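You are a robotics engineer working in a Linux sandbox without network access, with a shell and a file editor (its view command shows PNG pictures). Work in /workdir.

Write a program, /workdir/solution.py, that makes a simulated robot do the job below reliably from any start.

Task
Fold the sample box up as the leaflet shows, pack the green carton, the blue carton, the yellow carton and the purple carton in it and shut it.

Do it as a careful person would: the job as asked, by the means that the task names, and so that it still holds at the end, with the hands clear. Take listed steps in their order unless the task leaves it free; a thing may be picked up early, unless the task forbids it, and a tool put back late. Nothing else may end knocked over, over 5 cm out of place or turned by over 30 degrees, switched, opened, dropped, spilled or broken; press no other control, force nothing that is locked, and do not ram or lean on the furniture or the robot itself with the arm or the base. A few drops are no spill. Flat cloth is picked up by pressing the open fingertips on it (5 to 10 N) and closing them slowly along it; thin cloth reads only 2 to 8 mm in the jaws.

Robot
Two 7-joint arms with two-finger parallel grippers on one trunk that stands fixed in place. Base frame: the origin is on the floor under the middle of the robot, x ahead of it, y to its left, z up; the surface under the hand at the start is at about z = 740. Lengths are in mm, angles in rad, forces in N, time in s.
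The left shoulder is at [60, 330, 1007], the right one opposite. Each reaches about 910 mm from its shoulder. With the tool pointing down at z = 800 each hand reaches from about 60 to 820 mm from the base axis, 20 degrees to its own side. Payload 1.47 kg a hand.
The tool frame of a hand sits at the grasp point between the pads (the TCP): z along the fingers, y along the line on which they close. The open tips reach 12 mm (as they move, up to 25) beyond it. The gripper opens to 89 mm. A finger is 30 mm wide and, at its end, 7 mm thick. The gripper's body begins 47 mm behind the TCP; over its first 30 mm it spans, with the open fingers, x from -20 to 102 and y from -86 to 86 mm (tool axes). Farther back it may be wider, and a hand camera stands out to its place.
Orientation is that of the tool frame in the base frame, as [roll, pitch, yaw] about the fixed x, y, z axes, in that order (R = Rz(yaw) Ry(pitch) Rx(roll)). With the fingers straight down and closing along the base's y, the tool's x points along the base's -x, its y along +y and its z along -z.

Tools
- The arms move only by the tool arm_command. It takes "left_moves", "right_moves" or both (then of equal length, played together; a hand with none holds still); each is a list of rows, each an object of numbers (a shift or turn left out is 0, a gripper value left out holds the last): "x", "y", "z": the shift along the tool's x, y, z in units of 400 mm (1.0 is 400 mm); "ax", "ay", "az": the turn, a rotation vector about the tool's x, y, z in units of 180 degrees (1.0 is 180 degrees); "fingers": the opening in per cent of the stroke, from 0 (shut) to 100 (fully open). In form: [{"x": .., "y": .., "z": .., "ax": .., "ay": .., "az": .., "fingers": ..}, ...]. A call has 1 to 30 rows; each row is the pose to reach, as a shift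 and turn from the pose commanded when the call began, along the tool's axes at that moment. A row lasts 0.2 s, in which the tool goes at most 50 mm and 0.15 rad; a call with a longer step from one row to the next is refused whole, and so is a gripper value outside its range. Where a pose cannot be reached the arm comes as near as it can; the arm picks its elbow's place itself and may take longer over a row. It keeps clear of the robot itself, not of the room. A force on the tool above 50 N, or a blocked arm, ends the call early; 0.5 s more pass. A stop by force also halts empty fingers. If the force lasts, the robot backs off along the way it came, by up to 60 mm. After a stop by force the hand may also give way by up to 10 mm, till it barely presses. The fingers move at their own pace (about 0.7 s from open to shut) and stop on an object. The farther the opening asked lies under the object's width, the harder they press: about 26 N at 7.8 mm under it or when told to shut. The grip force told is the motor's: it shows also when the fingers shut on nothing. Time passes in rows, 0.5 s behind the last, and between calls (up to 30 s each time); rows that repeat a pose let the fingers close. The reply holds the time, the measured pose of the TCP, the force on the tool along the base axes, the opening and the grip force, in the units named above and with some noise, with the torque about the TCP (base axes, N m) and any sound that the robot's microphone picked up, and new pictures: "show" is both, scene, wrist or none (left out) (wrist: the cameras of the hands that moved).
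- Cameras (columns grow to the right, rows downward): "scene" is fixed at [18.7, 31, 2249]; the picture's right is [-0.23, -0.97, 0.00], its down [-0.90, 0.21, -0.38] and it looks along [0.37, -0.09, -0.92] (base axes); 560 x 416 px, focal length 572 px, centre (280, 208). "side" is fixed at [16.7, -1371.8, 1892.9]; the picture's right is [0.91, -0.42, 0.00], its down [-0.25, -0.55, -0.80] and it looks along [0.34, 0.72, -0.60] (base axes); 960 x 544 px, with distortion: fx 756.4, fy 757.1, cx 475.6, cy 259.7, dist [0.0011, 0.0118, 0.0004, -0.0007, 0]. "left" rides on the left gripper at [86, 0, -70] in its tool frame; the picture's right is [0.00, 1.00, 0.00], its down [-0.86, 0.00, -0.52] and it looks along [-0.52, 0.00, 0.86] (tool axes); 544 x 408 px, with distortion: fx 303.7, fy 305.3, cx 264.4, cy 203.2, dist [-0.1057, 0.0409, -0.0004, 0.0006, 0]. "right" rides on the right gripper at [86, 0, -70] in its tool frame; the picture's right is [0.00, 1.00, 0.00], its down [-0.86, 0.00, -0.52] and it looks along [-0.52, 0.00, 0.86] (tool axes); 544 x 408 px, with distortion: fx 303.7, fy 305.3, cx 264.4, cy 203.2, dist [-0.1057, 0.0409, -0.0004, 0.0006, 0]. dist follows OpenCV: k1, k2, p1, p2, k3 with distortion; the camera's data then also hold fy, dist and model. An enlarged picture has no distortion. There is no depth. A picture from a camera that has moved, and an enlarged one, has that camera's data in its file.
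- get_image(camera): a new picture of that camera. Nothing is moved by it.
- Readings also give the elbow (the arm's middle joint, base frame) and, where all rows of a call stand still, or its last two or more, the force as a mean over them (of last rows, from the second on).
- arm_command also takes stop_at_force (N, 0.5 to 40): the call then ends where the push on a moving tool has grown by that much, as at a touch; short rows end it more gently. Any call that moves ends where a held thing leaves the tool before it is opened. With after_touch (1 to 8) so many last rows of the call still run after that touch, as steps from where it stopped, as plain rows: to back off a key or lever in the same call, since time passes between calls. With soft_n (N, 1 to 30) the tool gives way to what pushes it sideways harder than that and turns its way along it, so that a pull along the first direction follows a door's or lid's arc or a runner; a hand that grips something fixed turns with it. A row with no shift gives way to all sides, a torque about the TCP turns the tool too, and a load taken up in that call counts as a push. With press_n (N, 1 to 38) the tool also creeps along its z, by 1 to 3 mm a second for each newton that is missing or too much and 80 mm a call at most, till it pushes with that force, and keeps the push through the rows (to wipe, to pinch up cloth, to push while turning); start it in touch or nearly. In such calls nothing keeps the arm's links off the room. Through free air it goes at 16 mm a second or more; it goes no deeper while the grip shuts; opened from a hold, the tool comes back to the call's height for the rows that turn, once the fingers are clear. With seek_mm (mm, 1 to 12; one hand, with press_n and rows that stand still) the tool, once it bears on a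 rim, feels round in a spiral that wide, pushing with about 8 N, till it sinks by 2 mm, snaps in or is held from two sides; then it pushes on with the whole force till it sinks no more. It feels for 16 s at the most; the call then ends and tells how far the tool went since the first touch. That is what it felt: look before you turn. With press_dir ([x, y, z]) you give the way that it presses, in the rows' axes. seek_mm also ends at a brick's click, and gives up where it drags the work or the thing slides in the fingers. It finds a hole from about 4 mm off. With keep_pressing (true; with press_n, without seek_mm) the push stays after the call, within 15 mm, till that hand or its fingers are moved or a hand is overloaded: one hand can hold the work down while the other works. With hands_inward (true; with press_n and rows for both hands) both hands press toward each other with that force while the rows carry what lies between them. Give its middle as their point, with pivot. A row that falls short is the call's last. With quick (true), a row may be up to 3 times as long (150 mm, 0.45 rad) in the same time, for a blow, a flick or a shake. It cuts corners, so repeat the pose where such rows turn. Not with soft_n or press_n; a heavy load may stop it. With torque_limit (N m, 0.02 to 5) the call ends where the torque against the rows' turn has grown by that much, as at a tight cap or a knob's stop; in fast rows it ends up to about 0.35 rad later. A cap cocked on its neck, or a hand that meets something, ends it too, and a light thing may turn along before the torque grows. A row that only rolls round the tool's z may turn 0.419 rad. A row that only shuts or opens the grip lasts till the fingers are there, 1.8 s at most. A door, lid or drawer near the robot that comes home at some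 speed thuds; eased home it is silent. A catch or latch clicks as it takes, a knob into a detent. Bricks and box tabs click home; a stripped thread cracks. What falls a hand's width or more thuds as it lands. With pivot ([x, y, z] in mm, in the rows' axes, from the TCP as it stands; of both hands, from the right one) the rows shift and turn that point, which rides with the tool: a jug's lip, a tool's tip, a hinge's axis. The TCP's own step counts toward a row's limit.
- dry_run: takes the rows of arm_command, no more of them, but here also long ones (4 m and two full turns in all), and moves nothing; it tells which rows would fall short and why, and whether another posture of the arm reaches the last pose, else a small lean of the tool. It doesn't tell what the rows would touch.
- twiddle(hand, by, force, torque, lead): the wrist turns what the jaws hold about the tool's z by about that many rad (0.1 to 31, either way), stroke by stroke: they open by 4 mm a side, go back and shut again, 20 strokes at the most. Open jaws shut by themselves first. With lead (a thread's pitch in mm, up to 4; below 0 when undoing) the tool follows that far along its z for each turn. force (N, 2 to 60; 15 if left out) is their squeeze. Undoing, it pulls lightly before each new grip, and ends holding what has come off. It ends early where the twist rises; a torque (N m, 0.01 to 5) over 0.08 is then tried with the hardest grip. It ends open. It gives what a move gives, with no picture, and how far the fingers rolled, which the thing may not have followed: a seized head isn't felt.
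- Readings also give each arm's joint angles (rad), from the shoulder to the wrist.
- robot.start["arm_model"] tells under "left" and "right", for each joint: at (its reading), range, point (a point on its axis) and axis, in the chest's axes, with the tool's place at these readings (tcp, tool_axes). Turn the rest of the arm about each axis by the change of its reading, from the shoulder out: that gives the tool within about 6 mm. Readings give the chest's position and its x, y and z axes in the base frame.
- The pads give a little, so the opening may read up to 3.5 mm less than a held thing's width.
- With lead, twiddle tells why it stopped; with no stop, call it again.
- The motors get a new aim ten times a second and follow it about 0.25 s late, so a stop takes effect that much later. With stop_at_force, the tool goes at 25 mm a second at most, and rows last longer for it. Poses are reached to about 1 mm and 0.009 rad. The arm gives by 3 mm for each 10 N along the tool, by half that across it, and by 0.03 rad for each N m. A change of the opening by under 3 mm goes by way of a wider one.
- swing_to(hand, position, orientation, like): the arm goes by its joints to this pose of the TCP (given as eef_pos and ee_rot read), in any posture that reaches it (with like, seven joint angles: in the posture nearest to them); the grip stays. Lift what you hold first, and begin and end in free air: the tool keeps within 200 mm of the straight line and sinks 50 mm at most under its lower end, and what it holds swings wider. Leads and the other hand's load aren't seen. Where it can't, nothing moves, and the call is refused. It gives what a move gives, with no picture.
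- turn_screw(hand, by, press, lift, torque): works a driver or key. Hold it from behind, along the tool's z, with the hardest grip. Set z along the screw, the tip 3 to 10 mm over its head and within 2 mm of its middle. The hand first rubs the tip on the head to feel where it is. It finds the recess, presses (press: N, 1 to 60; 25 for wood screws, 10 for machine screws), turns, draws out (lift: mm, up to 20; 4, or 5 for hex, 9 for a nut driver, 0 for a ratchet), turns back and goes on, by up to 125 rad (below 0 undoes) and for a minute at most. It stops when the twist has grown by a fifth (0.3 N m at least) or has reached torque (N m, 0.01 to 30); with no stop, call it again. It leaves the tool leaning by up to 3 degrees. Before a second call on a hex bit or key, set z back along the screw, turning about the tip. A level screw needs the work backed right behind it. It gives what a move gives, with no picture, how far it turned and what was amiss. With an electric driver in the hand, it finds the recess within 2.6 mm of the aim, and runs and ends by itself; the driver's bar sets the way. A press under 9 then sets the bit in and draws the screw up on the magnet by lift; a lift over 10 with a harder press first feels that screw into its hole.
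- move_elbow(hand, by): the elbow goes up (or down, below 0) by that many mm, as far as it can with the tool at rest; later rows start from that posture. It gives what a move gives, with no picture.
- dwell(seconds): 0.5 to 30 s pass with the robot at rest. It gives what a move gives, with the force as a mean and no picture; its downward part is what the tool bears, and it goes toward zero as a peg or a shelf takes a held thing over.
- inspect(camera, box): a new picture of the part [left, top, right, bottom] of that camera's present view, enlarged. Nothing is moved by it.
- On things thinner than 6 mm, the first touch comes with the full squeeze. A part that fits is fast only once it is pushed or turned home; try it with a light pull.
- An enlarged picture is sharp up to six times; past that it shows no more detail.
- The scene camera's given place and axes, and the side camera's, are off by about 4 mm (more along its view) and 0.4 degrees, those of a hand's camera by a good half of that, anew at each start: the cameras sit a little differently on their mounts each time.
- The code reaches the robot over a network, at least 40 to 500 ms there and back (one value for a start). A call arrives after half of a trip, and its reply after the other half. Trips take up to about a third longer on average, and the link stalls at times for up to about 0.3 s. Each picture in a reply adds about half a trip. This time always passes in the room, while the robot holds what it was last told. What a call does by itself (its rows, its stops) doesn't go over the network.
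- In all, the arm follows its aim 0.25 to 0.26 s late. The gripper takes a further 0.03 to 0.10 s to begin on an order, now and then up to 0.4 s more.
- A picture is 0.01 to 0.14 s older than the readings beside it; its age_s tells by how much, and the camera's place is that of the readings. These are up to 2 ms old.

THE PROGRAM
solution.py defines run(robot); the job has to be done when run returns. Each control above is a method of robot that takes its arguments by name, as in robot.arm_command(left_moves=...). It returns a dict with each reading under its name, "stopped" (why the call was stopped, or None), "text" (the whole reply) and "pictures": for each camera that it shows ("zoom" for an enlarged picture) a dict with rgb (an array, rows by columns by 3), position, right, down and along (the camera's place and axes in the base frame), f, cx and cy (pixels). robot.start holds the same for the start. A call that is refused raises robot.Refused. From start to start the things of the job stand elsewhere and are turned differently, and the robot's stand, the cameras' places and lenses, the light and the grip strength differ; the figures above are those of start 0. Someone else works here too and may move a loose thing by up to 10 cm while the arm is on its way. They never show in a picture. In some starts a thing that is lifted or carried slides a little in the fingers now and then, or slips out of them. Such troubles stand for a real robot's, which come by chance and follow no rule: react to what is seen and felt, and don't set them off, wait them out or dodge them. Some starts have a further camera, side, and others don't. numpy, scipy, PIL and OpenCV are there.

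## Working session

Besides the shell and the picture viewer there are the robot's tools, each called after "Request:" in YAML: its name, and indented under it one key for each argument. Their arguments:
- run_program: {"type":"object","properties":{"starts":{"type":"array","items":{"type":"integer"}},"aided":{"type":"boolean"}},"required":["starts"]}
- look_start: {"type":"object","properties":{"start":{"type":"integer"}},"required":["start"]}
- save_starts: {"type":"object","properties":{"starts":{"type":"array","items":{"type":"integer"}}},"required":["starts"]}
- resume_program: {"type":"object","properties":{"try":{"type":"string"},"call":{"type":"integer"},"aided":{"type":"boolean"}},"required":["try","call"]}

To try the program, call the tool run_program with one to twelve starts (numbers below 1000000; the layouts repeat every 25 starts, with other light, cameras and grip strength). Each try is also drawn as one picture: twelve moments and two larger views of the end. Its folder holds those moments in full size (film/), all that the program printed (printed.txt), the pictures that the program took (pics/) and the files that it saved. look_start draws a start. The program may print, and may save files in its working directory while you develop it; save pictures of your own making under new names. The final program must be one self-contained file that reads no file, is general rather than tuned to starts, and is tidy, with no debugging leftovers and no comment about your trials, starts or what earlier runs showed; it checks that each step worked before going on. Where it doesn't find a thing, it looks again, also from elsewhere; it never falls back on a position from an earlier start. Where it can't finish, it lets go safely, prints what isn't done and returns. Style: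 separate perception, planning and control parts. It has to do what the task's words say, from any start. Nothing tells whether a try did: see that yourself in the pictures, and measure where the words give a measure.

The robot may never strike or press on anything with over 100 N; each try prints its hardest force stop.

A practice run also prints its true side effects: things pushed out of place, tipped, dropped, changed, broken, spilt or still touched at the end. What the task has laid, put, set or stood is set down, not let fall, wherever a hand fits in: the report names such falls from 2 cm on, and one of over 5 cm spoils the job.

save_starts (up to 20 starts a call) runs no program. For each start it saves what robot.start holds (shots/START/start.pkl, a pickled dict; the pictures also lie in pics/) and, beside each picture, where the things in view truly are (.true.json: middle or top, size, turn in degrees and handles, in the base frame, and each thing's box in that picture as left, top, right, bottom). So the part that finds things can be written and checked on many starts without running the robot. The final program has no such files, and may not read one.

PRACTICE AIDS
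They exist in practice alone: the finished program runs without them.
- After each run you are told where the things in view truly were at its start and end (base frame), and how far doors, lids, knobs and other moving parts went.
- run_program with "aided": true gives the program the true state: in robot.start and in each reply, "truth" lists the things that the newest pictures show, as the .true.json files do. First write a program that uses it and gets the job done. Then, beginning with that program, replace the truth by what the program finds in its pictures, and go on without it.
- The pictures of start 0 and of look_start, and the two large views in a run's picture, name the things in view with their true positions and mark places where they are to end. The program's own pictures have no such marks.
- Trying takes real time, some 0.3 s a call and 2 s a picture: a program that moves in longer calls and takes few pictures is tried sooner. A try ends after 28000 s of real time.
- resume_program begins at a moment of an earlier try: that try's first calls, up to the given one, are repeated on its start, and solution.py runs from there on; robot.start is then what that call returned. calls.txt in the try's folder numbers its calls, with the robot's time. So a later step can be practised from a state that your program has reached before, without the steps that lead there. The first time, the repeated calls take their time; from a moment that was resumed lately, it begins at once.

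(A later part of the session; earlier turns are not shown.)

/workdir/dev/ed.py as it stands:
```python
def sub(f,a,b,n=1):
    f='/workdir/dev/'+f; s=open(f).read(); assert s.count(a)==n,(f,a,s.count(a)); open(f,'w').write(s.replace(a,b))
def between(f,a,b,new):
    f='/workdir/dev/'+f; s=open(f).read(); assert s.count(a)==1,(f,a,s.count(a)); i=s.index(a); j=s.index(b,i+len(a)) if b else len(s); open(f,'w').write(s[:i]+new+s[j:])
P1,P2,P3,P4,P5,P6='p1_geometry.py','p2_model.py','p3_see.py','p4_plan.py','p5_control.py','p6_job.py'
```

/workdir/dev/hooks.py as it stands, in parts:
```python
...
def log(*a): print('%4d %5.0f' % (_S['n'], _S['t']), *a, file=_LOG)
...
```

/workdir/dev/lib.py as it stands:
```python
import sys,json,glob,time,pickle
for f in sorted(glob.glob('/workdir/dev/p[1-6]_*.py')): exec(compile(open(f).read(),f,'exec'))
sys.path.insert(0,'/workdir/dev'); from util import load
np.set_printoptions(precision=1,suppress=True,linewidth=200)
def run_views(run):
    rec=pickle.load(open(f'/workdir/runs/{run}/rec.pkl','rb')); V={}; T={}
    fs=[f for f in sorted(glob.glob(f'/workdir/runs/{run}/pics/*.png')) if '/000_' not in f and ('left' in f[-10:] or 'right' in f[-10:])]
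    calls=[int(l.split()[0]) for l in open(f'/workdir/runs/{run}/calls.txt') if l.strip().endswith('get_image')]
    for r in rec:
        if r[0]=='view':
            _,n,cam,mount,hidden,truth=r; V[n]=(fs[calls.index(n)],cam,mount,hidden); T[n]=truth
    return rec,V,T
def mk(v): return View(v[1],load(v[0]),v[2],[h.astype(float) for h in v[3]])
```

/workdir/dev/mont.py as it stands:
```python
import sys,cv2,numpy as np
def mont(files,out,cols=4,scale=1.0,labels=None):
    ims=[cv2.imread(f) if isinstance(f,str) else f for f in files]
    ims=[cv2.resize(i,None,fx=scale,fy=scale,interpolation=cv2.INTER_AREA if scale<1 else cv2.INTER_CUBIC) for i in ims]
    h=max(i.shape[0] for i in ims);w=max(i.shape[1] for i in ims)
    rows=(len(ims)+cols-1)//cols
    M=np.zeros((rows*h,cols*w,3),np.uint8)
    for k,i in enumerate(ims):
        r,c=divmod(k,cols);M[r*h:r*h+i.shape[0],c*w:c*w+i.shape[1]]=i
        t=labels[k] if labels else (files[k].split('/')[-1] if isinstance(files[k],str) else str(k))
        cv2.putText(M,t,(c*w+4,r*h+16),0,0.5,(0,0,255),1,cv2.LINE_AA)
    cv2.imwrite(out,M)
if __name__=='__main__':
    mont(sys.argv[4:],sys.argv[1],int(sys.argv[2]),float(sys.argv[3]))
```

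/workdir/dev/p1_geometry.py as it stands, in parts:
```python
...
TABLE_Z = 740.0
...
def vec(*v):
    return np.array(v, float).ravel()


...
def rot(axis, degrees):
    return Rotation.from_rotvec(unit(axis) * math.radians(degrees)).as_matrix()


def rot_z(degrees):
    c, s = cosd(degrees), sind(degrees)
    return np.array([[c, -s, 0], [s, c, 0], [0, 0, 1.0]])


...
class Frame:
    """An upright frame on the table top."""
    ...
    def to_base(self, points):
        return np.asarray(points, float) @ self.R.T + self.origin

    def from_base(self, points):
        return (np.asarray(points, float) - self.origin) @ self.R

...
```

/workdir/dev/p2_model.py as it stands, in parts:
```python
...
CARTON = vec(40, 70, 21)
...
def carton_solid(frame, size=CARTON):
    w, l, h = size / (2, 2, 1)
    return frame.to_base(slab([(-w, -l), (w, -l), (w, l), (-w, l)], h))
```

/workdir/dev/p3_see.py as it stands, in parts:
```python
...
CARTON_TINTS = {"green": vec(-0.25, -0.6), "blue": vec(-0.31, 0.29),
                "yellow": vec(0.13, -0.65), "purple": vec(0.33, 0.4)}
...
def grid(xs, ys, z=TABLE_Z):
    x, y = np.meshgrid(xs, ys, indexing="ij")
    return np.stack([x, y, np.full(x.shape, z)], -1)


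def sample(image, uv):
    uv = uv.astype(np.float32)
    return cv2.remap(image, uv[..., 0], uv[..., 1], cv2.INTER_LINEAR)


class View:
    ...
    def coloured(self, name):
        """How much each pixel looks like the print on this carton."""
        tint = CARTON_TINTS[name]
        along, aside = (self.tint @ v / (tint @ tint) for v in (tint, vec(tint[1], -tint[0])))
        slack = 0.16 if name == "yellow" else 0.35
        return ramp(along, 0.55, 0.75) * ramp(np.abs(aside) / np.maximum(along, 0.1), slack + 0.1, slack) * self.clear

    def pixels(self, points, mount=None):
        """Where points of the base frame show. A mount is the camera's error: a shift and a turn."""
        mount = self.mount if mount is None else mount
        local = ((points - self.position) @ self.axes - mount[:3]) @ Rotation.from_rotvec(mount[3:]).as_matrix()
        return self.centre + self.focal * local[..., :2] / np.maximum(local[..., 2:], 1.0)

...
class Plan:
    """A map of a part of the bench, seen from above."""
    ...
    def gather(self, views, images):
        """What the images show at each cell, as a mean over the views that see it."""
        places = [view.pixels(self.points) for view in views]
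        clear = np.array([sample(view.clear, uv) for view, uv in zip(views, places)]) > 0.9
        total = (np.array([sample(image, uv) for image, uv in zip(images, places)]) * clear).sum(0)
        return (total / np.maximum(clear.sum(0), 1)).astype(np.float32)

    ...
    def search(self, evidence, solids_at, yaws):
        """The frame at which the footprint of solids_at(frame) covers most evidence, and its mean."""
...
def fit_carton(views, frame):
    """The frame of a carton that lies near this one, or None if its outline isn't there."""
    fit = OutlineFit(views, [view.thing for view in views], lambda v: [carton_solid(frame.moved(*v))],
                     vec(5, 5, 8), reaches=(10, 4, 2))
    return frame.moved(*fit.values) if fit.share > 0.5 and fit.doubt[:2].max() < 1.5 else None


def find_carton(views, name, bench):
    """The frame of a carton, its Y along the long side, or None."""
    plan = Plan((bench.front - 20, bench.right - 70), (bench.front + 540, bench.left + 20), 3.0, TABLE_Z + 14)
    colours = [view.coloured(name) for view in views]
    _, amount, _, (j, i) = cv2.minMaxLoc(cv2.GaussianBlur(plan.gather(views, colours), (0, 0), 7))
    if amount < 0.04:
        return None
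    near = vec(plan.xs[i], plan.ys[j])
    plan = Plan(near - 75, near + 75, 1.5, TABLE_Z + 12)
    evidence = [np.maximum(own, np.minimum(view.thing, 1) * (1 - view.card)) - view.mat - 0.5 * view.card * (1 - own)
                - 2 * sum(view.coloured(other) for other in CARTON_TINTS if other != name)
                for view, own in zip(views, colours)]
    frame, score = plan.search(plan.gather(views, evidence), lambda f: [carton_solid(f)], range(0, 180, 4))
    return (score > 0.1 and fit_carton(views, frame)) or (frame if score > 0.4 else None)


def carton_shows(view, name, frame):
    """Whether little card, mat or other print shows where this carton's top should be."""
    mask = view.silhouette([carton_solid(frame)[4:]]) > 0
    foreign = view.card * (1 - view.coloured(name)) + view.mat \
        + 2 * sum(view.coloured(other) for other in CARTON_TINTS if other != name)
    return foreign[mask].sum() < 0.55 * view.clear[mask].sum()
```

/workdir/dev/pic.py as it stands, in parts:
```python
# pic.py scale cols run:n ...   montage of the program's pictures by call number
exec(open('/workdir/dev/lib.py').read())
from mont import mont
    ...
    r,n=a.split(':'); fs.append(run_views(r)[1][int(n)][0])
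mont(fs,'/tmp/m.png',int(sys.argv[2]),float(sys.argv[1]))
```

Request:
run_program:
  starts: [27,35,36,37,38,39]
  aided: true

```text
start 27: the program ran to its end; ended at 775 s after 308 calls; force stops 0; side effects: none; picture: runs/060_start27/film.png
truly, at the start (base frame, mm): sample box middle [499.0, 14.0, 742.0], turned -168.0 degrees; green carton middle [355.0, 225.0, 750.0], turned -40.0 degrees; sample box inside top [500.0, 12.0, 743.0], turned -168.0 degrees; blue carton middle [450.0, 253.0, 750.0], turned -64.0 degrees; yellow carton middle [604.0, -256.0, 750.0], turned -156.0 degrees; purple carton middle [437.0, -400.0, 750.0], turned -165.0 degrees; sample box right lid wing middle [418.0, -157.0, 742.0], turned to 0.0 degrees (shut 90.0, open 0.0); sample box inner wall middle [475.0, 130.0, 742.0], turned to 0.0 degrees (shut 90.0, open 0.0); sample box wall top middle [479.0, 110.0, 742.0], turned to 0.0 degrees (shut 90.0, open 0.0); sample box front wall middle [483.0, 89.0, 742.0], turned to -0.0 degrees (shut 90.0, open 0.0); sample box right back ear middle [394.0, -86.0, 742.0], turned to 0.0 degrees (shut 90.0, open 0.0); sample box lid flap middle [544.0, -197.0, 742.0], turned to -0.0 degrees (shut 90.0, open 0.0); sample box right front ear middle [362.0, 64.0, 742.0], turned to -0.0 degrees (shut 90.0, open 0.0); sample box lid middle [530.0, -131.0, 742.0], turned to 0.0 degrees (shut 90.0, open 0.0); sample box back wall middle [515.0, -61.0, 742.0], turned to -0.0 degrees (shut 90.0, open 0.0); sample box right side middle [378.0, -12.0, 742.0], turned to -0.0 degrees (shut 90.0, open 0.0)
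truly, at the end (base frame, mm): sample box middle [368.0, -19.0, 741.0], turned -92.0 degrees; green carton middle [387.0, 121.0, 775.0], turned -2.0 degrees; sample box inside top [370.0, -19.0, 743.0], turned -92.0 degrees; blue carton middle [450.0, 253.0, 750.0], turned -64.0 degrees; yellow carton middle [613.0, -259.0, 750.0], turned -180.0 degrees; purple carton middle [437.0, -400.0, 750.0], turned -165.0 degrees; sample box right lid wing middle [506.0, -122.0, 781.0], turned to 100.5 degrees (shut 90.0, open 0.0); black plug middle [414.0, -532.0, 746.0], turned 177.0 degrees; blue plug middle [451.0, -544.0, 746.0], turned 177.0 degrees; sample box right back ear middle [420.0, -107.0, 758.0], turned to 92.5 degrees (shut 90.0, open 0.0); sample box left lid wing middle [512.0, 77.0, 781.0], turned to 100.0 degrees (shut 90.0, open 0.0); sample box right side middle [365.0, -125.0, 759.0], turned to 90.7 degrees (shut 90.0, open 0.0); yellow plug middle [488.0, -556.0, 746.0], turned 177.0 degrees; green plug middle [377.0, -532.0, 746.0], turned 177.0 degrees; sample box left side middle [371.0, 87.0, 759.0], turned to 90.5 degrees (shut 90.0, open 0.0); sample box left back ear middle [425.0, 66.0, 759.0], turned to 92.1 degrees (shut 90.0, open 0.0)
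truly, parts that move: sample box right lid wing turns from 90 (shut) to 0 (open) degrees: 0 at the start, 0 to 170.4 on the way, 100.5 at the end; sample box inner wall turns from 90 (shut) to 0 (open) degrees: 0 at the start, 0 to 111.3 on the way, 90.4 at the end; sample box wall top turns from 90 (shut) to 0 (open) degrees: 0 at the start, 0 to 98.6 on the way, 88.4 at the end; sample box front wall turns from 90 (shut) to 0 (open) degrees: -0 at the start, -0 to 91.9 on the way, 89.1 at the end; sample box right back ear turns from 90 (shut) to 0 (open) degrees: 0 at the start, -75.8 to 172 on the way, 92.5 at the end; sample box lid flap turns from 90 (shut) to 0 (open) degrees: -0 at the start, -10 to 93.9 on the way, 48.9 at the end; sample box right front ear turns from 90 (shut) to 0 (open) degrees: -0 at the start, -75.8 to 172 on the way, 89.4 at the end; sample box lid turns from 90 (shut) to 0 (open) degrees: 0 at the start, -0.2 to 59.2 on the way, 12.8 at the end
 setback forced drop
retry pack green 1 t 674.8
 setback the green carton is not where it was
retry pack green 2 t 713.4
 setback the green carton is not where it was
retry pack green 3 t 763.7
 setback there is no way to put a carton aside
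Could not pack the green carton: there is no way to put a carton aside.
Not done: pack the green carton; pack the blue carton; pack the yellow carton; pack the purple carton; shut the lid.

start 35: the program ran to its end; ended at 972 s after 424 calls; force stops 0; side effects: none; picture: runs/060_start35/film.png
truly, at the start (base frame, mm): sample box middle [545.0, -47.0, 742.0], turned -74.0 degrees; green carton middle [560.0, 207.0, 750.0], turned 161.0 degrees; sample box inside top [546.0, -46.0, 743.0], turned -74.0 degrees; blue carton middle [579.0, 323.0, 750.0], turned 61.0 degrees; yellow carton middle [533.0, -317.0, 750.0], turned -98.0 degrees; purple carton middle [627.0, -213.0, 750.0], turned 114.0 degrees; sample box right front ear middle [506.0, -187.0, 742.0], turned to -0.0 degrees (shut 90.0, open 0.0); sample box inner wall middle [432.0, -80.0, 742.0], turned to 0.0 degrees (shut 90.0, open 0.0); sample box wall top middle [451.0, -74.0, 742.0], turned to 0.0 degrees (shut 90.0, open 0.0); sample box left front ear middle [436.0, 50.0, 742.0], turned to -0.0 degrees (shut 90.0, open 0.0); sample box front wall middle [471.0, -68.0, 742.0], turned to -0.0 degrees (shut 90.0, open 0.0); sample box left side middle [510.0, 72.0, 742.0], turned to -0.0 degrees (shut 90.0, open 0.0); sample box right side middle [580.0, -166.0, 742.0], turned to -0.0 degrees (shut 90.0, open 0.0); sample box left back ear middle [583.0, 94.0, 742.0], turned to 0.0 degrees (shut 90.0, open 0.0); sample box right back ear middle [653.0, -144.0, 742.0], turned to 0.0 degrees (shut 90.0, open 0.0); sample box left lid wing middle [657.0, 106.0, 742.0], turned to 0.0 degrees (shut 90.0, open 0.0)
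truly, at the end (base frame, mm): sample box middle [447.0, -23.0, 741.0], turned -92.0 degrees; green carton middle [475.0, 22.0, 753.0], turned -2.0 degrees; sample box inside top [448.0, -23.0, 743.0], turned -92.0 degrees; blue carton middle [440.0, 116.0, 775.0], turned -2.0 degrees; yellow carton middle [533.0, -317.0, 750.0], turned -98.0 degrees; purple carton middle [641.0, -251.0, 750.0], turned 90.0 degrees; green plug middle [477.0, -482.0, 746.0], turned 177.0 degrees; black plug middle [514.0, -482.0, 746.0], turned 177.0 degrees; blue plug middle [551.0, -494.0, 746.0], turned 177.0 degrees; red plug middle [440.0, -506.0, 746.0], turned 177.0 degrees; white plug middle [403.0, -494.0, 746.0], turned 177.0 degrees; sample box right lid wing middle [583.0, -126.0, 782.0], turned to 102.0 degrees (shut 90.0, open 0.0); sample box right side middle [444.0, -129.0, 759.0], turned to 91.0 degrees (shut 90.0, open 0.0); yellow plug middle [588.0, -506.0, 746.0], turned 177.0 degrees; sample box right back ear middle [499.0, -111.0, 758.0], turned to 92.2 degrees (shut 90.0, open 0.0); sample box right front ear middle [388.0, -106.0, 758.0], turned to 89.4 degrees (shut 90.0, open 0.0)
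truly, parts that move: sample box right front ear turns from 90 (shut) to 0 (open) degrees: -0 at the start, -76.7 to 170.2 on the way, 89.4 at the end; sample box inner wall turns from 90 (shut) to 0 (open) degrees: 0 at the start, -0.5 to 110.8 on the way, 91.7 at the end; sample box wall top turns from 90 (shut) to 0 (open) degrees: 0 at the start, -0.1 to 98.6 on the way, 87.1 at the end; sample box left front ear turns from 90 (shut) to 0 (open) degrees: -0 at the start, -77.1 to 170.7 on the way, 89.4 at the end; sample box front wall turns from 90 (shut) to 0 (open) degrees: -0 at the start, -0 to 92 on the way, 89.1 at the end; sample box left side turns from 90 (shut) to 0 (open) degrees: -0 at the start, -0 to 159.9 on the way, 91.1 at the end; sample box right side turns from 90 (shut) to 0 (open) degrees: -0 at the start, -0 to 159.8 on the way, 91 at the end; sample box left back ear turns from 90 (shut) to 0 (open) degrees: 0 at the start, -77.1 to 170.5 on the way, 91.2 at the end
 setback the box is not where it was
retry lay_out  1 t 114.3
 setback forced drop
retry pack green 1 t 650.6
 setback the green carton fell on a wall
retry pack green 2 t 676.4
 setback forced drop
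retry pack blue 1 t 789.6
 setback the blue carton can't be taken by its ends
retry pack blue 2 t 814.4
 setback the blue carton fell on a wall
retry pack blue 3 t 840.2
 setback the blue carton fell on a wall
retry pack blue 4 t 866.4
 setback the blue carton fell on a wall
retry pack blue 5 t 895.9
 setback the blue carton fell on a wall
retry pack blue 6 t 921.4
 setback the blue carton fell on a wall
retry pack blue 7 t 947.9
 setback the blue carton fell on a wall
Could not pack the blue carton: the blue carton fell on a wall.
Not done: pack the blue carton; pack the yellow carton; pack the purple carton; shut the lid.

start 36: the program ran to its end; ended at 524 s after 246 calls; force stops 0; side effects: none; picture: runs/060_start36/film.png
truly, at the start (base frame, mm): sample box middle [469.0, 33.0, 741.0], turned -87.0 degrees; green carton middle [609.0, 268.0, 750.0], turned 91.0 degrees; sample box inside top [471.0, 33.0, 743.0], turned -87.0 degrees; blue carton middle [501.0, 304.0, 750.0], turned -3.0 degrees; yellow carton middle [682.0, -224.0, 750.0], turned -24.0 degrees; purple carton middle [582.0, -298.0, 750.0], turned -108.0 degrees; sample box right side middle [475.0, -91.0, 741.0], turned to 0.0 degrees (shut 90.0, open 0.0); sample box right back ear middle [551.0, -87.0, 741.0], turned to 0.0 degrees (shut 90.0, open 0.0); sample box right front ear middle [398.0, -94.0, 741.0], turned to 0.0 degrees (shut 90.0, open 0.0); sample box right lid wing middle [625.0, -75.0, 741.0], turned to 0.0 degrees (shut 90.0, open 0.0); sample box left front ear middle [387.0, 153.0, 741.0], turned to 0.0 degrees (shut 90.0, open 0.0); sample box left side middle [463.0, 157.0, 741.0], turned to 0.0 degrees (shut 90.0, open 0.0); sample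 box back wall middle [546.0, 36.0, 741.0], turned to -0.0 degrees (shut 90.0, open 0.0); sample box left back ear middle [539.0, 160.0, 741.0], turned to 0.0 degrees (shut 90.0, open 0.0); sample box front wall middle [392.0, 29.0, 741.0], turned to -0.0 degrees (shut 90.0, open 0.0); sample box wall top middle [372.0, 28.0, 741.0], turned to -0.0 degrees (shut 90.0, open 0.0)
truly, at the end (base frame, mm): sample box middle [405.0, -16.0, 741.0], turned -93.0 degrees; green carton middle [427.0, 105.0, 775.0], turned -3.0 degrees; sample box inside top [407.0, -16.0, 743.0], turned -93.0 degrees; blue carton middle [501.0, 304.0, 750.0], turned -3.0 degrees; yellow carton middle [682.0, -224.0, 750.0], turned -24.0 degrees; purple carton middle [582.0, -298.0, 750.0], turned -108.0 degrees; black plug middle [464.0, -482.0, 746.0], turned 177.0 degrees; green plug middle [427.0, -482.0, 746.0], turned 177.0 degrees; blue plug middle [501.0, -494.0, 746.0], turned 177.0 degrees; sample box right lid wing middle [539.0, -123.0, 783.0], turned to 100.5 degrees (shut 90.0, open 0.0); yellow plug middle [538.0, -506.0, 746.0], turned 177.0 degrees; red plug middle [390.0, -506.0, 746.0], turned 177.0 degrees; sample box right side middle [400.0, -122.0, 759.0], turned to 90.5 degrees (shut 90.0, open 0.0); sample box right back ear middle [456.0, -105.0, 759.0], turned to 91.8 degrees (shut 90.0, open 0.0); white plug middle [353.0, -494.0, 746.0], turned 177.0 degrees; sample box left lid wing middle [549.0, 76.0, 783.0], turned to 100.9 degrees (shut 90.0, open 0.0)
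truly, parts that move: sample box right side turns from 90 (shut) to 0 (open) degrees: 0 at the start, 0 to 160 on the way, 90.5 at the end; sample box right back ear turns from 90 (shut) to 0 (open) degrees: 0 at the start, -77.3 to 170.3 on the way, 91.8 at the end; sample box right front ear turns from 90 (shut) to 0 (open) degrees: 0 at the start, -77.4 to 172 on the way, 89.4 at the end; sample box right lid wing turns from 90 (shut) to 0 (open) degrees: 0 at the start, 0 to 170.2 on the way, 100.5 at the end; sample box left front ear turns from 90 (shut) to 0 (open) degrees: 0 at the start, -76.3 to 170.8 on the way, 89.4 at the end; sample box left side turns from 90 (shut) to 0 (open) degrees: 0 at the start, 0 to 159.6 on the way, 90.1 at the end; sample box back wall turns from 90 (shut) to 0 (open) degrees: -0 at the start, -0 to 72.4 on the way, 10.3 at the end; sample box left back ear turns from 90 (shut) to 0 (open) degrees: 0 at the start, -76.3 to 171.5 on the way, 96.3 at the end
 setback forced drop
retry pack green 1 t 490.5
 setback the green carton was not found
Could not pack the green carton: the green carton was not found.
Not done: pack the green carton; pack the blue carton; pack the yellow carton; pack the purple carton; shut the lid.

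start 37: the program ran to its end; ended at 600 s after 260 calls; force stops 0; side effects: none; picture: runs/060_start37/film.png
truly, at the start (base frame, mm): sample box middle [598.0, 15.0, 742.0], turned -63.0 degrees; green carton middle [563.0, 297.0, 750.0], turned 41.0 degrees; sample box inside top [600.0, 16.0, 743.0], turned -63.0 degrees; blue carton middle [785.0, 309.0, 750.0], turned -59.0 degrees; yellow carton middle [578.0, -175.0, 752.0], turned 51.0 degrees; purple carton middle [621.0, -316.0, 750.0], turned 88.0 degrees; sample box left side middle [541.0, 126.0, 741.0], turned to 0.0 degrees (shut 90.0, open 0.0); sample box left front ear middle [473.0, 90.0, 741.0], turned to 0.0 degrees (shut 90.0, open 0.0); sample box left back ear middle [609.0, 160.0, 741.0], turned to 0.0 degrees (shut 90.0, open 0.0); sample box inner wall middle [493.0, -39.0, 742.0], turned to -0.0 degrees (shut 90.0, open 0.0); sample box right front ear middle [586.0, -130.0, 741.0], turned to -0.0 degrees (shut 90.0, open 0.0); sample box wall top middle [511.0, -30.0, 742.0], turned to -0.0 degrees (shut 90.0, open 0.0); sample box front wall middle [530.0, -20.0, 742.0], turned to -0.0 degrees (shut 90.0, open 0.0); sample box left lid wing middle [680.0, 186.0, 741.0], turned to 0.0 degrees (shut 90.0, open 0.0); sample box right side middle [655.0, -95.0, 742.0], turned to -0.0 degrees (shut 90.0, open 0.0); sample box back wall middle [666.0, 50.0, 742.0], turned to -0.0 degrees (shut 90.0, open 0.0)
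truly, at the end (base frame, mm): sample box middle [485.0, -16.0, 741.0], turned -92.0 degrees; green carton middle [507.0, 76.0, 777.0], turned -2.0 degrees; sample box inside top [487.0, -16.0, 743.0], turned -92.0 degrees; blue carton middle [785.0, 309.0, 750.0], turned -59.0 degrees; yellow carton middle [660.0, -222.0, 750.0], turned 91.0 degrees; purple carton middle [621.0, -316.0, 750.0], turned 88.0 degrees; green plug middle [527.0, -482.0, 746.0], turned 177.0 degrees; white plug middle [453.0, -494.0, 746.0], turned 177.0 degrees; black plug middle [564.0, -482.0, 746.0], turned 177.0 degrees; red plug middle [490.0, -506.0, 746.0], turned 177.0 degrees; sample box right side middle [481.0, -122.0, 759.0], turned to 90.4 degrees (shut 90.0, open 0.0); blue plug middle [601.0, -494.0, 746.0], turned 177.0 degrees; sample box right lid wing middle [621.0, -121.0, 783.0], turned to 100.9 degrees (shut 90.0, open 0.0); sample box right back ear middle [536.0, -104.0, 759.0], turned to 93.2 degrees (shut 90.0, open 0.0); sample box left side middle [489.0, 91.0, 759.0], turned to 90.2 degrees (shut 90.0, open 0.0); sample box right front ear middle [426.0, -98.0, 759.0], turned to 89.4 degrees (shut 90.0, open 0.0)
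truly, parts that move: sample box left side turns from 90 (shut) to 0 (open) degrees: 0 at the start, 0 to 159.2 on the way, 90.2 at the end; sample box left front ear turns from 90 (shut) to 0 (open) degrees: 0 at the start, -74.8 to 169.5 on the way, 89.4 at the end; sample box left back ear turns from 90 (shut) to 0 (open) degrees: 0 at the start, -74.8 to 169.2 on the way, 92.2 at the end; sample box inner wall turns from 90 (shut) to 0 (open) degrees: -0 at the start, -0.5 to 110.9 on the way, 90.5 at the end; sample box right front ear turns from 90 (shut) to 0 (open) degrees: -0 at the start, -73.4 to 172 on the way, 89.4 at the end; sample box wall top turns from 90 (shut) to 0 (open) degrees: -0 at the start, -0.7 to 98.5 on the way, 88.4 at the end; sample box front wall turns from 90 (shut) to 0 (open) degrees: -0 at the start, -0 to 91.9 on the way, 89.1 at the end; sample box left lid wing turns from 90 (shut) to 0 (open) degrees: 0 at the start, 0 to 166.4 on the way, 98.3 at the end
 setback forced drop
retry pack green 1 t 560.9
 setback the green carton was not found
Could not pack the green carton: the green carton was not found.
Not done: pack the green carton; pack the blue carton; pack the yellow carton; pack the purple carton; shut the lid.

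start 38: the program ran to its end; ended at 734 s after 377 calls; force stops 1, the hardest at 50 N; side effects: none; picture: runs/060_start38/film.png
truly, at the start (base frame, mm): sample box middle [554.0, 138.0, 742.0], turned 168.0 degrees; green carton middle [495.0, 354.0, 750.0], turned 74.0 degrees; sample box inside top [554.0, 136.0, 743.0], turned 168.0 degrees; blue carton middle [394.0, 305.0, 750.0], turned -140.0 degrees; yellow carton middle [467.0, -247.0, 750.0], turned 56.0 degrees; purple carton middle [345.0, -44.0, 750.0], turned 29.0 degrees; sample box lid flap middle [509.0, -73.0, 742.0], turned to -0.0 degrees (shut 90.0, open 0.0); sample box lid middle [523.0, -7.0, 742.0], turned to 0.0 degrees (shut 90.0, open 0.0); sample box right lid wing middle [410.0, 15.0, 742.0], turned to 0.0 degrees (shut 90.0, open 0.0); sample box back wall middle [538.0, 63.0, 742.0], turned to -0.0 degrees (shut 90.0, open 0.0); sample box right back ear middle [417.0, 90.0, 742.0], turned to 0.0 degrees (shut 90.0, open 0.0); sample box left lid wing middle [634.0, -34.0, 742.0], turned to 0.0 degrees (shut 90.0, open 0.0); sample box right side middle [433.0, 164.0, 742.0], turned to -0.0 degrees (shut 90.0, open 0.0); sample box left back ear middle [659.0, 37.0, 742.0], turned to 0.0 degrees (shut 90.0, open 0.0); sample box right front ear middle [449.0, 239.0, 742.0], turned to -0.0 degrees (shut 90.0, open 0.0); sample box left side middle [676.0, 112.0, 742.0], turned to -0.0 degrees (shut 90.0, open 0.0)
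truly, at the end (base frame, mm): sample box middle [403.0, -16.0, 741.0], turned -93.0 degrees; green carton middle [423.0, 50.0, 778.0], turned -2.0 degrees; sample box inside top [405.0, -16.0, 743.0], turned -93.0 degrees; blue carton middle [394.0, 305.0, 750.0], turned -140.0 degrees; yellow carton middle [420.0, -279.0, 750.0], turned 56.0 degrees; purple carton middle [541.0, -259.0, 750.0], turned 90.0 degrees; black plug middle [464.0, -482.0, 746.0], turned 177.0 degrees; blue plug middle [501.0, -494.0, 746.0], turned 177.0 degrees; green plug middle [427.0, -482.0, 746.0], turned 177.0 degrees; sample box right lid wing middle [537.0, -123.0, 783.0], turned to 100.7 degrees (shut 90.0, open 0.0); yellow plug middle [538.0, -506.0, 746.0], turned 177.0 degrees; red plug middle [390.0, -506.0, 746.0], turned 177.0 degrees; sample box right side middle [397.0, -122.0, 759.0], turned to 90.1 degrees (shut 90.0, open 0.0); sample box right back ear middle [454.0, -105.0, 759.0], turned to 90.5 degrees (shut 90.0, open 0.0); white plug middle [353.0, -494.0, 746.0], turned 177.0 degrees; sample box left lid wing middle [547.0, 76.0, 783.0], turned to 100.2 degrees (shut 90.0, open 0.0)
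truly, parts that move: sample box lid flap turns from 90 (shut) to 0 (open) degrees: -0 at the start, -10.2 to 90.2 on the way, 46 at the end; sample box lid turns from 90 (shut) to 0 (open) degrees: 0 at the start, -0.2 to 59.9 on the way, 14.9 at the end; sample box right lid wing turns from 90 (shut) to 0 (open) degrees: 0 at the start, 0 to 170.7 on the way, 100.7 at the end; sample box back wall turns from 90 (shut) to 0 (open) degrees: -0 at the start, -0 to 76.4 on the way, 10.5 at the end; sample box right back ear turns from 90 (shut) to 0 (open) degrees: 0 at the start, -76.5 to 170.9 on the way, 90.5 at the end; sample box left lid wing turns from 90 (shut) to 0 (open) degrees: 0 at the start, 0 to 169.7 on the way, 100.2 at the end; sample box right side turns from 90 (shut) to 0 (open) degrees: -0 at the start, -0 to 159.7 on the way, 90.1 at the end; sample box left back ear turns from 90 (shut) to 0 (open) degrees: 0 at the start, -74.8 to 169.9 on the way, 90.6 at the end
 setback the carton is not in the fingers
retry lay_out  1 t 37.6
 setback stopped in row 10 (left hand): the force on the tool passed its limit at 50 N (the readings are from after the stop); the commanded pose is now the measured one
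retry fold_side right 1 t 169.2
 setback forced drop
retry pack green 1 t 592.9
 setback the green carton fell on a wall
retry pack green 2 t 613.6
 setback the green carton fell on a wall
retry pack green 3 t 634.2
 setback the green carton fell on a wall
retry pack green 4 t 654.3
 setback the green carton fell on a wall
retry pack green 5 t 674.6
 setback the green carton fell on a wall
retry pack green 6 t 695.3
 setback the green carton fell on a wall
retry pack green 7 t 715.9
 setback the green carton fell on a wall
Could not pack the green carton: the green carton fell on a wall.
Not done: pack the green carton; pack the blue carton; pack the yellow carton; pack the purple carton; shut the lid.

start 39: the program ran to its end; ended at 864 s after 356 calls; force stops 0; side effects: none; picture: runs/060_start39/film.png
truly, at the start (base frame, mm): sample box middle [503.0, 1.0, 742.0], turned 17.0 degrees; green carton middle [297.0, 118.0, 750.0], turned -18.0 degrees; sample box inside top [502.0, 3.0, 743.0], turned 17.0 degrees; blue carton middle [359.0, 295.0, 750.0], turned -152.0 degrees; yellow carton middle [551.0, -182.0, 750.0], turned -78.0 degrees; purple carton middle [383.0, -237.0, 750.0], turned -25.0 degrees; sample box lid flap middle [439.0, 207.0, 742.0], turned to -0.0 degrees (shut 90.0, open 0.0); sample box left front ear middle [407.0, -109.0, 742.0], turned to -0.0 degrees (shut 90.0, open 0.0); sample box lid middle [459.0, 143.0, 742.0], turned to 0.0 degrees (shut 90.0, open 0.0); sample box left lid wing middle [349.0, 111.0, 742.0], turned to 0.0 degrees (shut 90.0, open 0.0); sample box inner wall middle [538.0, -111.0, 742.0], turned to 0.0 degrees (shut 90.0, open 0.0); sample box back wall middle [480.0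, 75.0, 742.0], turned to -0.0 degrees (shut 90.0, open 0.0); sample box wall top middle [532.0, -92.0, 742.0], turned to 0.0 degrees (shut 90.0, open 0.0); sample box right lid wing middle [568.0, 179.0, 742.0], turned to 0.0 degrees (shut 90.0, open 0.0); sample box left side middle [384.0, -35.0, 742.0], turned to -0.0 degrees (shut 90.0, open 0.0); sample box front wall middle [526.0, -72.0, 742.0], turned to -0.0 degrees (shut 90.0, open 0.0)
truly, at the end (base frame, mm): sample box middle [363.0, -20.0, 741.0], turned -91.0 degrees; green carton middle [392.0, 28.0, 753.0], turned 178.0 degrees; sample box inside top [364.0, -20.0, 743.0], turned -91.0 degrees; blue carton middle [355.0, 121.0, 775.0], turned 179.0 degrees; yellow carton middle [580.0, -222.0, 750.0], turned -90.0 degrees; purple carton middle [391.0, -270.0, 750.0], turned -90.0 degrees; blue plug middle [451.0, -444.0, 746.0], turned 177.0 degrees; black plug middle [414.0, -432.0, 746.0], turned 177.0 degrees; yellow plug middle [488.0, -456.0, 746.0], turned 177.0 degrees; green plug middle [377.0, -432.0, 746.0], turned 177.0 degrees; sample box right lid wing middle [500.0, -123.0, 782.0], turned to 100.7 degrees (shut 90.0, open 0.0); red plug middle [340.0, -456.0, 746.0], turned 177.0 degrees; white plug middle [303.0, -444.0, 746.0], turned 177.0 degrees; sample box right back ear middle [415.0, -107.0, 759.0], turned to 92.2 degrees (shut 90.0, open 0.0); sample box left lid wing middle [505.0, 76.0, 782.0], turned to 102.1 degrees (shut 90.0, open 0.0); sample box right side middle [360.0, -126.0, 759.0], turned to 90.5 degrees (shut 90.0, open 0.0)
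truly, parts that move: sample box lid flap turns from 90 (shut) to 0 (open) degrees: -0 at the start, -10.5 to 91.8 on the way, 47.6 at the end; sample box left front ear turns from 90 (shut) to 0 (open) degrees: -0 at the start, -78.2 to 172 on the way, 89.4 at the end; sample box lid turns from 90 (shut) to 0 (open) degrees: 0 at the start, -0.2 to 58.5 on the way, 14.4 at the end; sample box left lid wing turns from 90 (shut) to 0 (open) degrees: 0 at the start, 0 to 172 on the way, 102.1 at the end; sample box inner wall turns from 90 (shut) to 0 (open) degrees: 0 at the start, -0.1 to 110 on the way, 85.6 at the end; sample box back wall turns from 90 (shut) to 0 (open) degrees: -0 at the start, -0 to 74.3 on the way, 10.2 at the end; sample box wall top turns from 90 (shut) to 0 (open) degrees: 0 at the start, -0.1 to 98.4 on the way, 93.2 at the end; sample box right lid wing turns from 90 (shut) to 0 (open) degrees: 0 at the start, 0 to 170 on the way, 100.7 at the end
 setback forced drop
retry pack green 1 t 680.7
 setback the green carton fell on a wall
retry pack green 2 t 707.6
 setback forced drop
retry pack blue 1 t 819.5
 setback the blue carton was not found
Could not pack the blue carton: the blue carton was not found.
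Not done: pack the blue carton; pack the yellow carton; pack the purple carton; shut the lid.
```

```bash
cd /workdir; for r in runs/060*; do echo "== $r"; grep -h -E 'DROP|LANDED|push_off|NOT DONE|FIND green|FIND blue' $r/log.txt | awk '/DROP/{p=1} p||/NOT DONE/' | sed 's/ q \[[^]]*\]//g; s/  */ /g; s/array//' | cut -c1-110 | head -${N:-16}; done
```

```text
== runs/060_start27
 248 657 DROP green -112
 251 660 LANDED [-139.2 15.7 35. ] -2.0 90
 262 675 FIND green None
 262 675 FIND blue ('450 253 117', ([-0.4, 0.1, 0.9]), (750.0, 0))
 265 684 FIND green ('375 104 152', ([-11.7, -17. , -26. ]), (775.0, 90))
 267 688 FIND green ('365 138 60', ([-22.2, 17.5, 62. ]), (775.0, 90))
 269 693 FIND green ('414 140 116', ([ 27.3, 19. , -62. ]), (775.0, 90))
 271 697 FIND green ('360 142 64', ([-26.7, 20.5, 66. ]), (775.0, 90))
 282 713 FIND green ('384 126 0', ([-2.7, 5.5, 2. ]), (775.0, 90))
 282 713 FIND blue ('450 254 117', ([0.4, 1. , 0.6]), (750.0, 0))
 285 724 FIND green ('386 98 176', ([ -1.2, -23. , -2. ]), (775.0, 90))
 287 729 FIND green ('351 136 80', ([-35.7, 14.5, 82. ]), (775.0, 90))
 289 734 FIND green ('404 74 88', ([ 16.8, -47. , -90. ]), (775.0, 90))
 292 744 FIND green ('411 136 108', ([ 24.3, 14.5, -70. ]), (775.0, 90))
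 303 764 FIND green ('375 116 100', ([-11.7, -5. , -78. ]), (775.0, 90))
 303 764 FIND blue ('450 253 117', ([-0.3, 0. , 0.9]), (750.0, 0))
== runs/060_start35
 243 633 DROP green -125
 246 636 LANDED [-128.1 12.6 31. ] -2.0 41
 257 651 FIND blue ('579 322 62', ([ 0.1, -0.6, 0.6]), (750.0, 0))
 257 651 FIND green ('461 103 -5', ([-2.2, -3.6, -3.2]), (771.0, 41))
 258 657 . push_off/travel L tip [-57.9 8.2 43.4] F [ 0.2 0.7 -0.3] w 0.0 g 23
 259 661 . put_in/push_off L tip [-126.1 12.4 40.6] F [-0.4 -0.3 -0.7] w 0.0 g 22
 260 662 . put_in/push_off L tip [-126.5 12.9 88.4] F [-0.2 -0.5 -1.3] w 0.0 g 22
 271 676 FIND blue ('579 323 61', ([-0.2, -0.3, 0.1]), (750.0, 0))
 271 676 FIND green ('465 121 1', ([0.6, 0.4, 2.7]), (750.0, 0))
 310 768 DROP blue -112
 313 770 LANDED [-138.9 -10.3 35. ] -2.0 90
 326 790 FIND blue None
 329 799 FIND blue ('440 116 152', ([ -0.4, -1.5, -26. ]), (775.0, 90))
 340 814 FIND blue None
 341 820 . push_off/travel L tip [-58.5 -11.2 42.7] F [-0.5 0.3 -0.4] w 0.0 g 22
 342 824 . put_in/push_off L tip [-125.5 -8.1 39.8] F [-0.7 0.8 -0.5] w 0.0 g 22
== runs/060_start36
 206 478 DROP green -112
 209 480 LANDED [-119.1 15.9 35. ] -3.0 55
 220 490 FIND blue ('501 304 -2', ([-0.1, 0.1, 0.8]), (750.0, 0))
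 220 490 FIND green None
 223 499 FIND green None
 229 505 FIND green None
 235 511 FIND green None
 241 517 FIND green None
== runs/060_start37
 220 546 DROP green -100
 223 548 LANDED [-92.9 17.4 37. ] -2.0 52
 234 561 FIND blue ('786 309 121', ([ 1.1, -0.5, 0.5]), (750.0, 0))
 234 561 FIND green None
 237 570 FIND green None
 243 576 FIND green None
 249 584 FIND green None
 255 591 FIND green None
== runs/060_start38
 267 580 DROP green -100
 270 582 LANDED [-92.6 17.4 37. ] -3.0 51
 281 593 FIND green ('423 80 0', ([-2.3, 5. , 3. ]), (777.0, 51))
 281 593 FIND blue ('394 304 40', ([-0.4, -1.1, 0.5]), (750.0, 0))
 282 598 . push_off/travel L tip [-160.7 12. 37.8] F [ 0.6 -0.3 0.1] w 0.1 g 21
 283 602 . put_in/push_off L tip [-87.1 16.4 43. ] F [ 0.4 0.1 -0.8] w 0.1 g 22
 284 603 . put_in/push_off L tip [-87.4 16.1 92. ] F [-0. 0.1 -0.3] w 0.1 g 21
 295 614 FIND green None
 295 614 FIND blue ('394 304 40', ([ 0.2, -1.2, 0.5]), (750.0, 0))
 296 619 . push_off/travel L tip [-159.1 16. 43.6] F [ 0.3 -1.5 -0.2] w 0.0 g 21
 297 622 . put_in/push_off L tip [-87.5 14.1 39.8] F [-0.1 -0.3 0.4] w 0.0 g 22
 298 623 . put_in/push_off L tip [-87.9 14.2 89. ] F [-0.8 0.2 -0.1] w 0.0 g 21
 309 634 FIND green None
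 309 634 FIND blue ('393 304 40', ([-0.6, -0.8, 0.1]), (750.0, 0))
 310 639 . push_off/travel L tip [-158.3 16.5 41.1] F [-0.3 0.4 0.7] w 0.0 g 21
 311 642 . put_in/push_off L tip [-90.9 13.7 41.3] F [-0.6 1.1 1.4] w 0.0 g 21
== runs/060_start39
 247 662 DROP green -125
 250 666 LANDED [-127.2 10.5 32. ] 178.0 44
 261 681 FIND blue ('359 294 27', ([ 0.2, -1.3, -1. ]), (750.0, 0))
 261 681 FIND green ('371 106 168', ([ -5.5, -3.5, -10. ]), (772.0, 44))
 262 687 . push_off/travel L tip [-59.1 3.9 39.9] F [-0.3 -0.1 -0.1] w 0.2 g 22
 263 691 . put_in/push_off L tip [-126. 6.1 41.6] F [ 0.3 0.8 -0.1] w 0.2 g 22
 264 693 . put_in/push_off L tip [-127.4 6.3 91. ] F [1.5 0.7 0.3] w 0.2 g 22
 275 708 FIND blue ('360 293 28', ([ 0.6, -1.5, -0.5]), (750.0, 0))
 275 708 FIND green ('379 125 -1', ([-0.2, -0.3, -0. ]), (750.0, 0))
 314 798 DROP blue -112
 317 801 LANDED [-140.1 -11.3 35. ] 179.0 90
 330 820 FIND blue None
 333 828 FIND blue None
 339 836 FIND blue None
 345 845 FIND blue None
 351 854 FIND blue None
```

```bash
cd /workdir; cat > /tmp/a.py <<'E'
exec(open('/workdir/dev/lib.py').read())
from mont import mont
fs=[]
for run in ('060_start27','060_start35','060_start36','060_start37','060_start38','060_start39'):
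    r='/workdir/runs/'+run
    f=[f for f in sorted(glob.glob(r+'/pics/*.png')) if '/000_' not in f and ('left' in f[-10:] or 'right' in f[-10:])]
    calls=[int(l.split()[0]) for l in open(r+'/calls.txt') if l.strip().endswith('get_image')]
    n=[int(l.split()[0]) for l in open(r+'/log.txt') if 'LANDED' in l][-1]
    i=calls.index(n); fs.append(f[i+1])
mont(fs,'/tmp/m.png',3,1.0)
E
python3 /tmp/a.py
```

```text
(no output)
```

View /tmp/m.png

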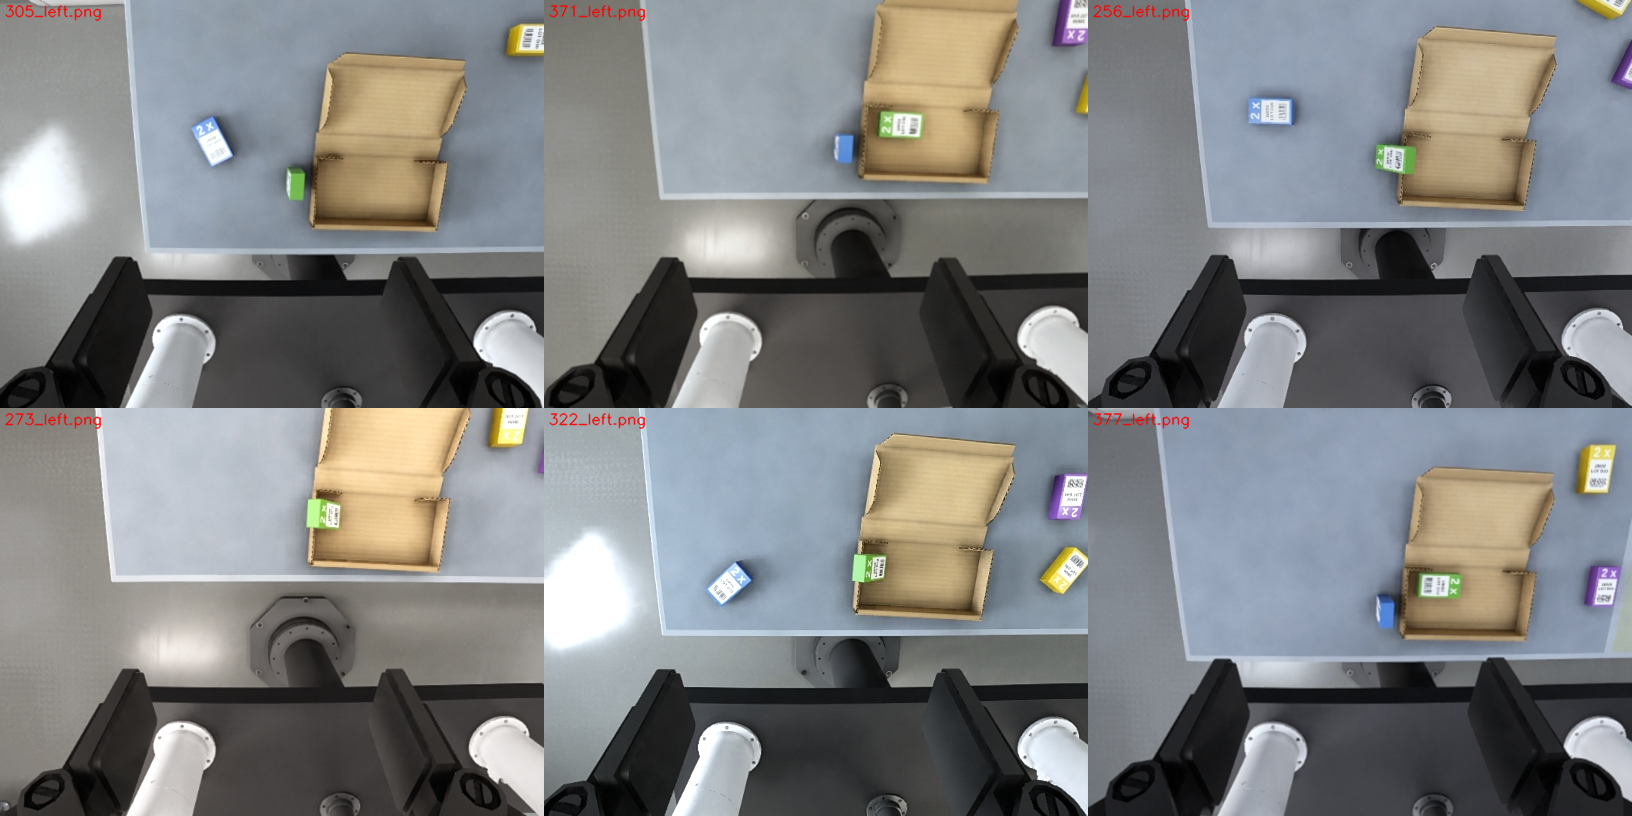

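```bash
cd /workdir; cat > /tmp/e.py <<'E'
exec(open('/workdir/dev/ed.py').read())
between(P3,'def find_carton(views, name, bench):','def carton_shows(','''def find_carton(views, name, bench):
    """The frame of a carton, its Y along the long side, or None."""
    plan = Plan((bench.front - 20, bench.right - 70), (bench.front + 540, bench.left + 20), 3.0, TABLE_Z + 14)
    colour = plan.gather(views, [view.coloured(name) for view in views])
    _, amount, _, (j, i) = cv2.minMaxLoc(cv2.GaussianBlur(colour, (0, 0), 7))
    if amount < 0.04:
        return None
    near = vec(plan.xs[i], plan.ys[j])
    plan = Plan(near - 75, near + 75, 1.5, TABLE_Z + 12)
    frame, score = plan.search(plan.gather(views, [view.like_carton(name) for view in views]),
                               lambda f: [carton_solid(f)], range(0, 180, 4))
    return (score > 0.1 and fit_carton(views, frame)) or (frame if score > 0.4 else None)


def find_tipped_carton(views, name, box):
    """Points all through a carton that leans on a side wall or stands on end by it, in the box frame; or None."""
    lattice = np.array(list(itertools.product(*(np.linspace(-0.45, 0.45, n) for n in (4, 7, 3))))) * CARTON
    places = grid(np.arange(-176, 177, 4), np.arange(-44, 57, 4), 2).reshape(-1, 1, 3)
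    evidence = [view.like_carton(name) + view.coloured(name) for view in views]
    best = (0.6, 0, None)
    for tilt, turn in [(0, a) for a in range(0, 180, 15)] + [(a, 90) for a in (-55, -42, -30, 30, 42, 55, 90)]:
        body = lattice @ (rot(Y, tilt) @ rot_z(turn)).T
        bodies = places + body - Z * body[:, 2].min()
        points = box.to_base(bodies)
        scores = np.mean([sample(e, view.pixels(points)).mean(1) for view, e in zip(views, evidence)], axis=0)
        if scores.max() > best[0]:
            best = scores.max(), tilt, bodies[scores.argmax()]
    return best[2] if best[1] else None


''')
sub(P3,'''    def pixels(self, points, mount=None):''','''    def like_carton(self, name):
        """How much each pixel speaks for this carton, print or label, and not for something else."""
        own, others = self.coloured(name), sum(self.coloured(other) for other in CARTON_TINTS if other != name)
        label = np.minimum(self.thing, 1) * (1 - self.card)
        return np.maximum(own, label) - self.mat - 0.5 * self.card * (1 - own) - 2 * others

    def pixels(self, points, mount=None):''')
E
python3 /tmp/e.py; cat > dev/t_tip.py <<'E'
exec(open('/workdir/dev/lib.py').read())
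import inspect
src=open('/workdir/dev/p3_see.py').read(); src=src[src.index('def find_tipped_carton'):src.index('def carton_shows')]
exec(src.replace('    best = (0.6','    S={}\n    best = (0.6').replace('        if scores.max() >','        S[tilt]=max(S.get(tilt,-9),scores.max())\n        if scores.max() >').replace('return best[2] if best[1] else None','return best,S'))
for run in sys.argv[1:]:
    rec,V,T=run_views(run); L=open(f'/workdir/runs/{run}/log.txt').read().split('\n'); seen=set()
    for l in L:
        m=re.match(r' *(\d+) +\d+ STEP pack (\w+) ([1-9])',l)
        if not m: continue
        n,name=int(m[1]),m[2]; ns=[k for k in sorted(V) if k<=n][-4:]
        t={}; [t.update(T[k]) for k in ns]
        if name+' carton' not in t or 'sample box' not in t: continue
        c=t[name+' carton']; b=t['sample box']; B=Frame(*b['centre'][:2],b['yaw']); key=(name,tuple(np.round(vec(c['centre'])/5)))
        if key in seen: continue
        seen.add(key); t0=time.time()
        best,S=find_tipped_carton([mk(V[k]) for k in ns],name,B)
        print(run[-7:],n,name,'true',B.from_base(c['centre']),c['tilt'],'| got',best[1],None if best[2] is None else best[2].mean(0),'flat %.2f tipped %.2f'%(S[0],max(v for k,v in S.items() if k)),'%.1fs'%(time.time()-t0))
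E
python3 dev/t_tip.py 060_start27 060_start35 060_start36 060_start37 060_start38 060_start39 057_start17 057_start29 057_start33 057_start25
```

```text
start27 262 green true [-140.6   14.1   35. ] 90 | got 90 [-140.    12.    33.5] flat 0.52 tipped 1.35 2.8s
start35 257 green true [-129.5   11.5   31. ] 41 | got -42 [-128.    12.    30.1] flat 0.77 tipped 1.03 2.7s
start35 271 green true [-144.5   12.    10. ] 0 | got -30 [-148.    12.    25.9] flat 0.85 tipped 0.99 3.1s
start35 326 blue true [-139.7  -11.9   35. ] 90 | got 90 [-136.   -12.    33.5] flat 0.49 tipped 1.31 2.9s
start36 220 green true [-122.    15.6   35. ] 55 | got -55 [-120.    12.    33.2] flat 0.60 tipped 0.88 3.0s
start37 234 green true [-92.7  18.8  37. ] 52 | got 90 [-104.    20.    33.5] flat 0.64 tipped 1.37 3.0s
start38 281 green true [-92.   17.2  37. ] 51 | got 90 [-104.    16.    33.5] flat 0.59 tipped 1.14 2.8s
start38 295 green true [-67.   16.5  38. ] 90 | got 90 [-68.   16.   33.5] flat 0.77 tipped 1.52 2.3s
start39 261 green true [-128.4   10.5   32. ] 44 | got -55 [-124.    12.    33.2] flat 0.75 tipped 1.02 2.2s
start39 275 green true [-145.3   14.5   10. ] 0 | got -30 [-148.    16.    25.9] flat 0.88 tipped 0.94 2.3s
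start39 330 blue true [-140.8  -10.5   35. ] 90 | got 90 [-136.   -12.    33.5] flat 0.49 tipped 1.26 2.0s
start17 309 green true [-156.     9.1   10. ] 0 | got -55 [-164.    12.    33.2] flat 0.90 tipped 0.92 2.2s
start17 327 green true [-160.1   10.9   10. ] 0 | got 0 [-160.    12.    11.5] flat 1.15 tipped 1.10 2.2s
start17 346 green true [-219.9    5.7   10. ] 0 | got 0 None flat -0.19 tipped -0.11 3.0s
start17 399 yellow true [291.1 251.9  10. ] 0 | got 0 None flat 0.29 tipped 0.33 3.0s
start29 256 green true [-232.4  -22.1   10. ] 0 | got 0 None flat -0.32 tipped -0.31 2.8s
start33 255 green true [-304.    -4.6   10. ] 0 | got 0 None flat -0.34 tipped -0.31 3.0s
start25 256 yellow true [383.6  -1.9  10. ] 0 | got 0 None flat 0.38 tipped 0.46 3.0s
```

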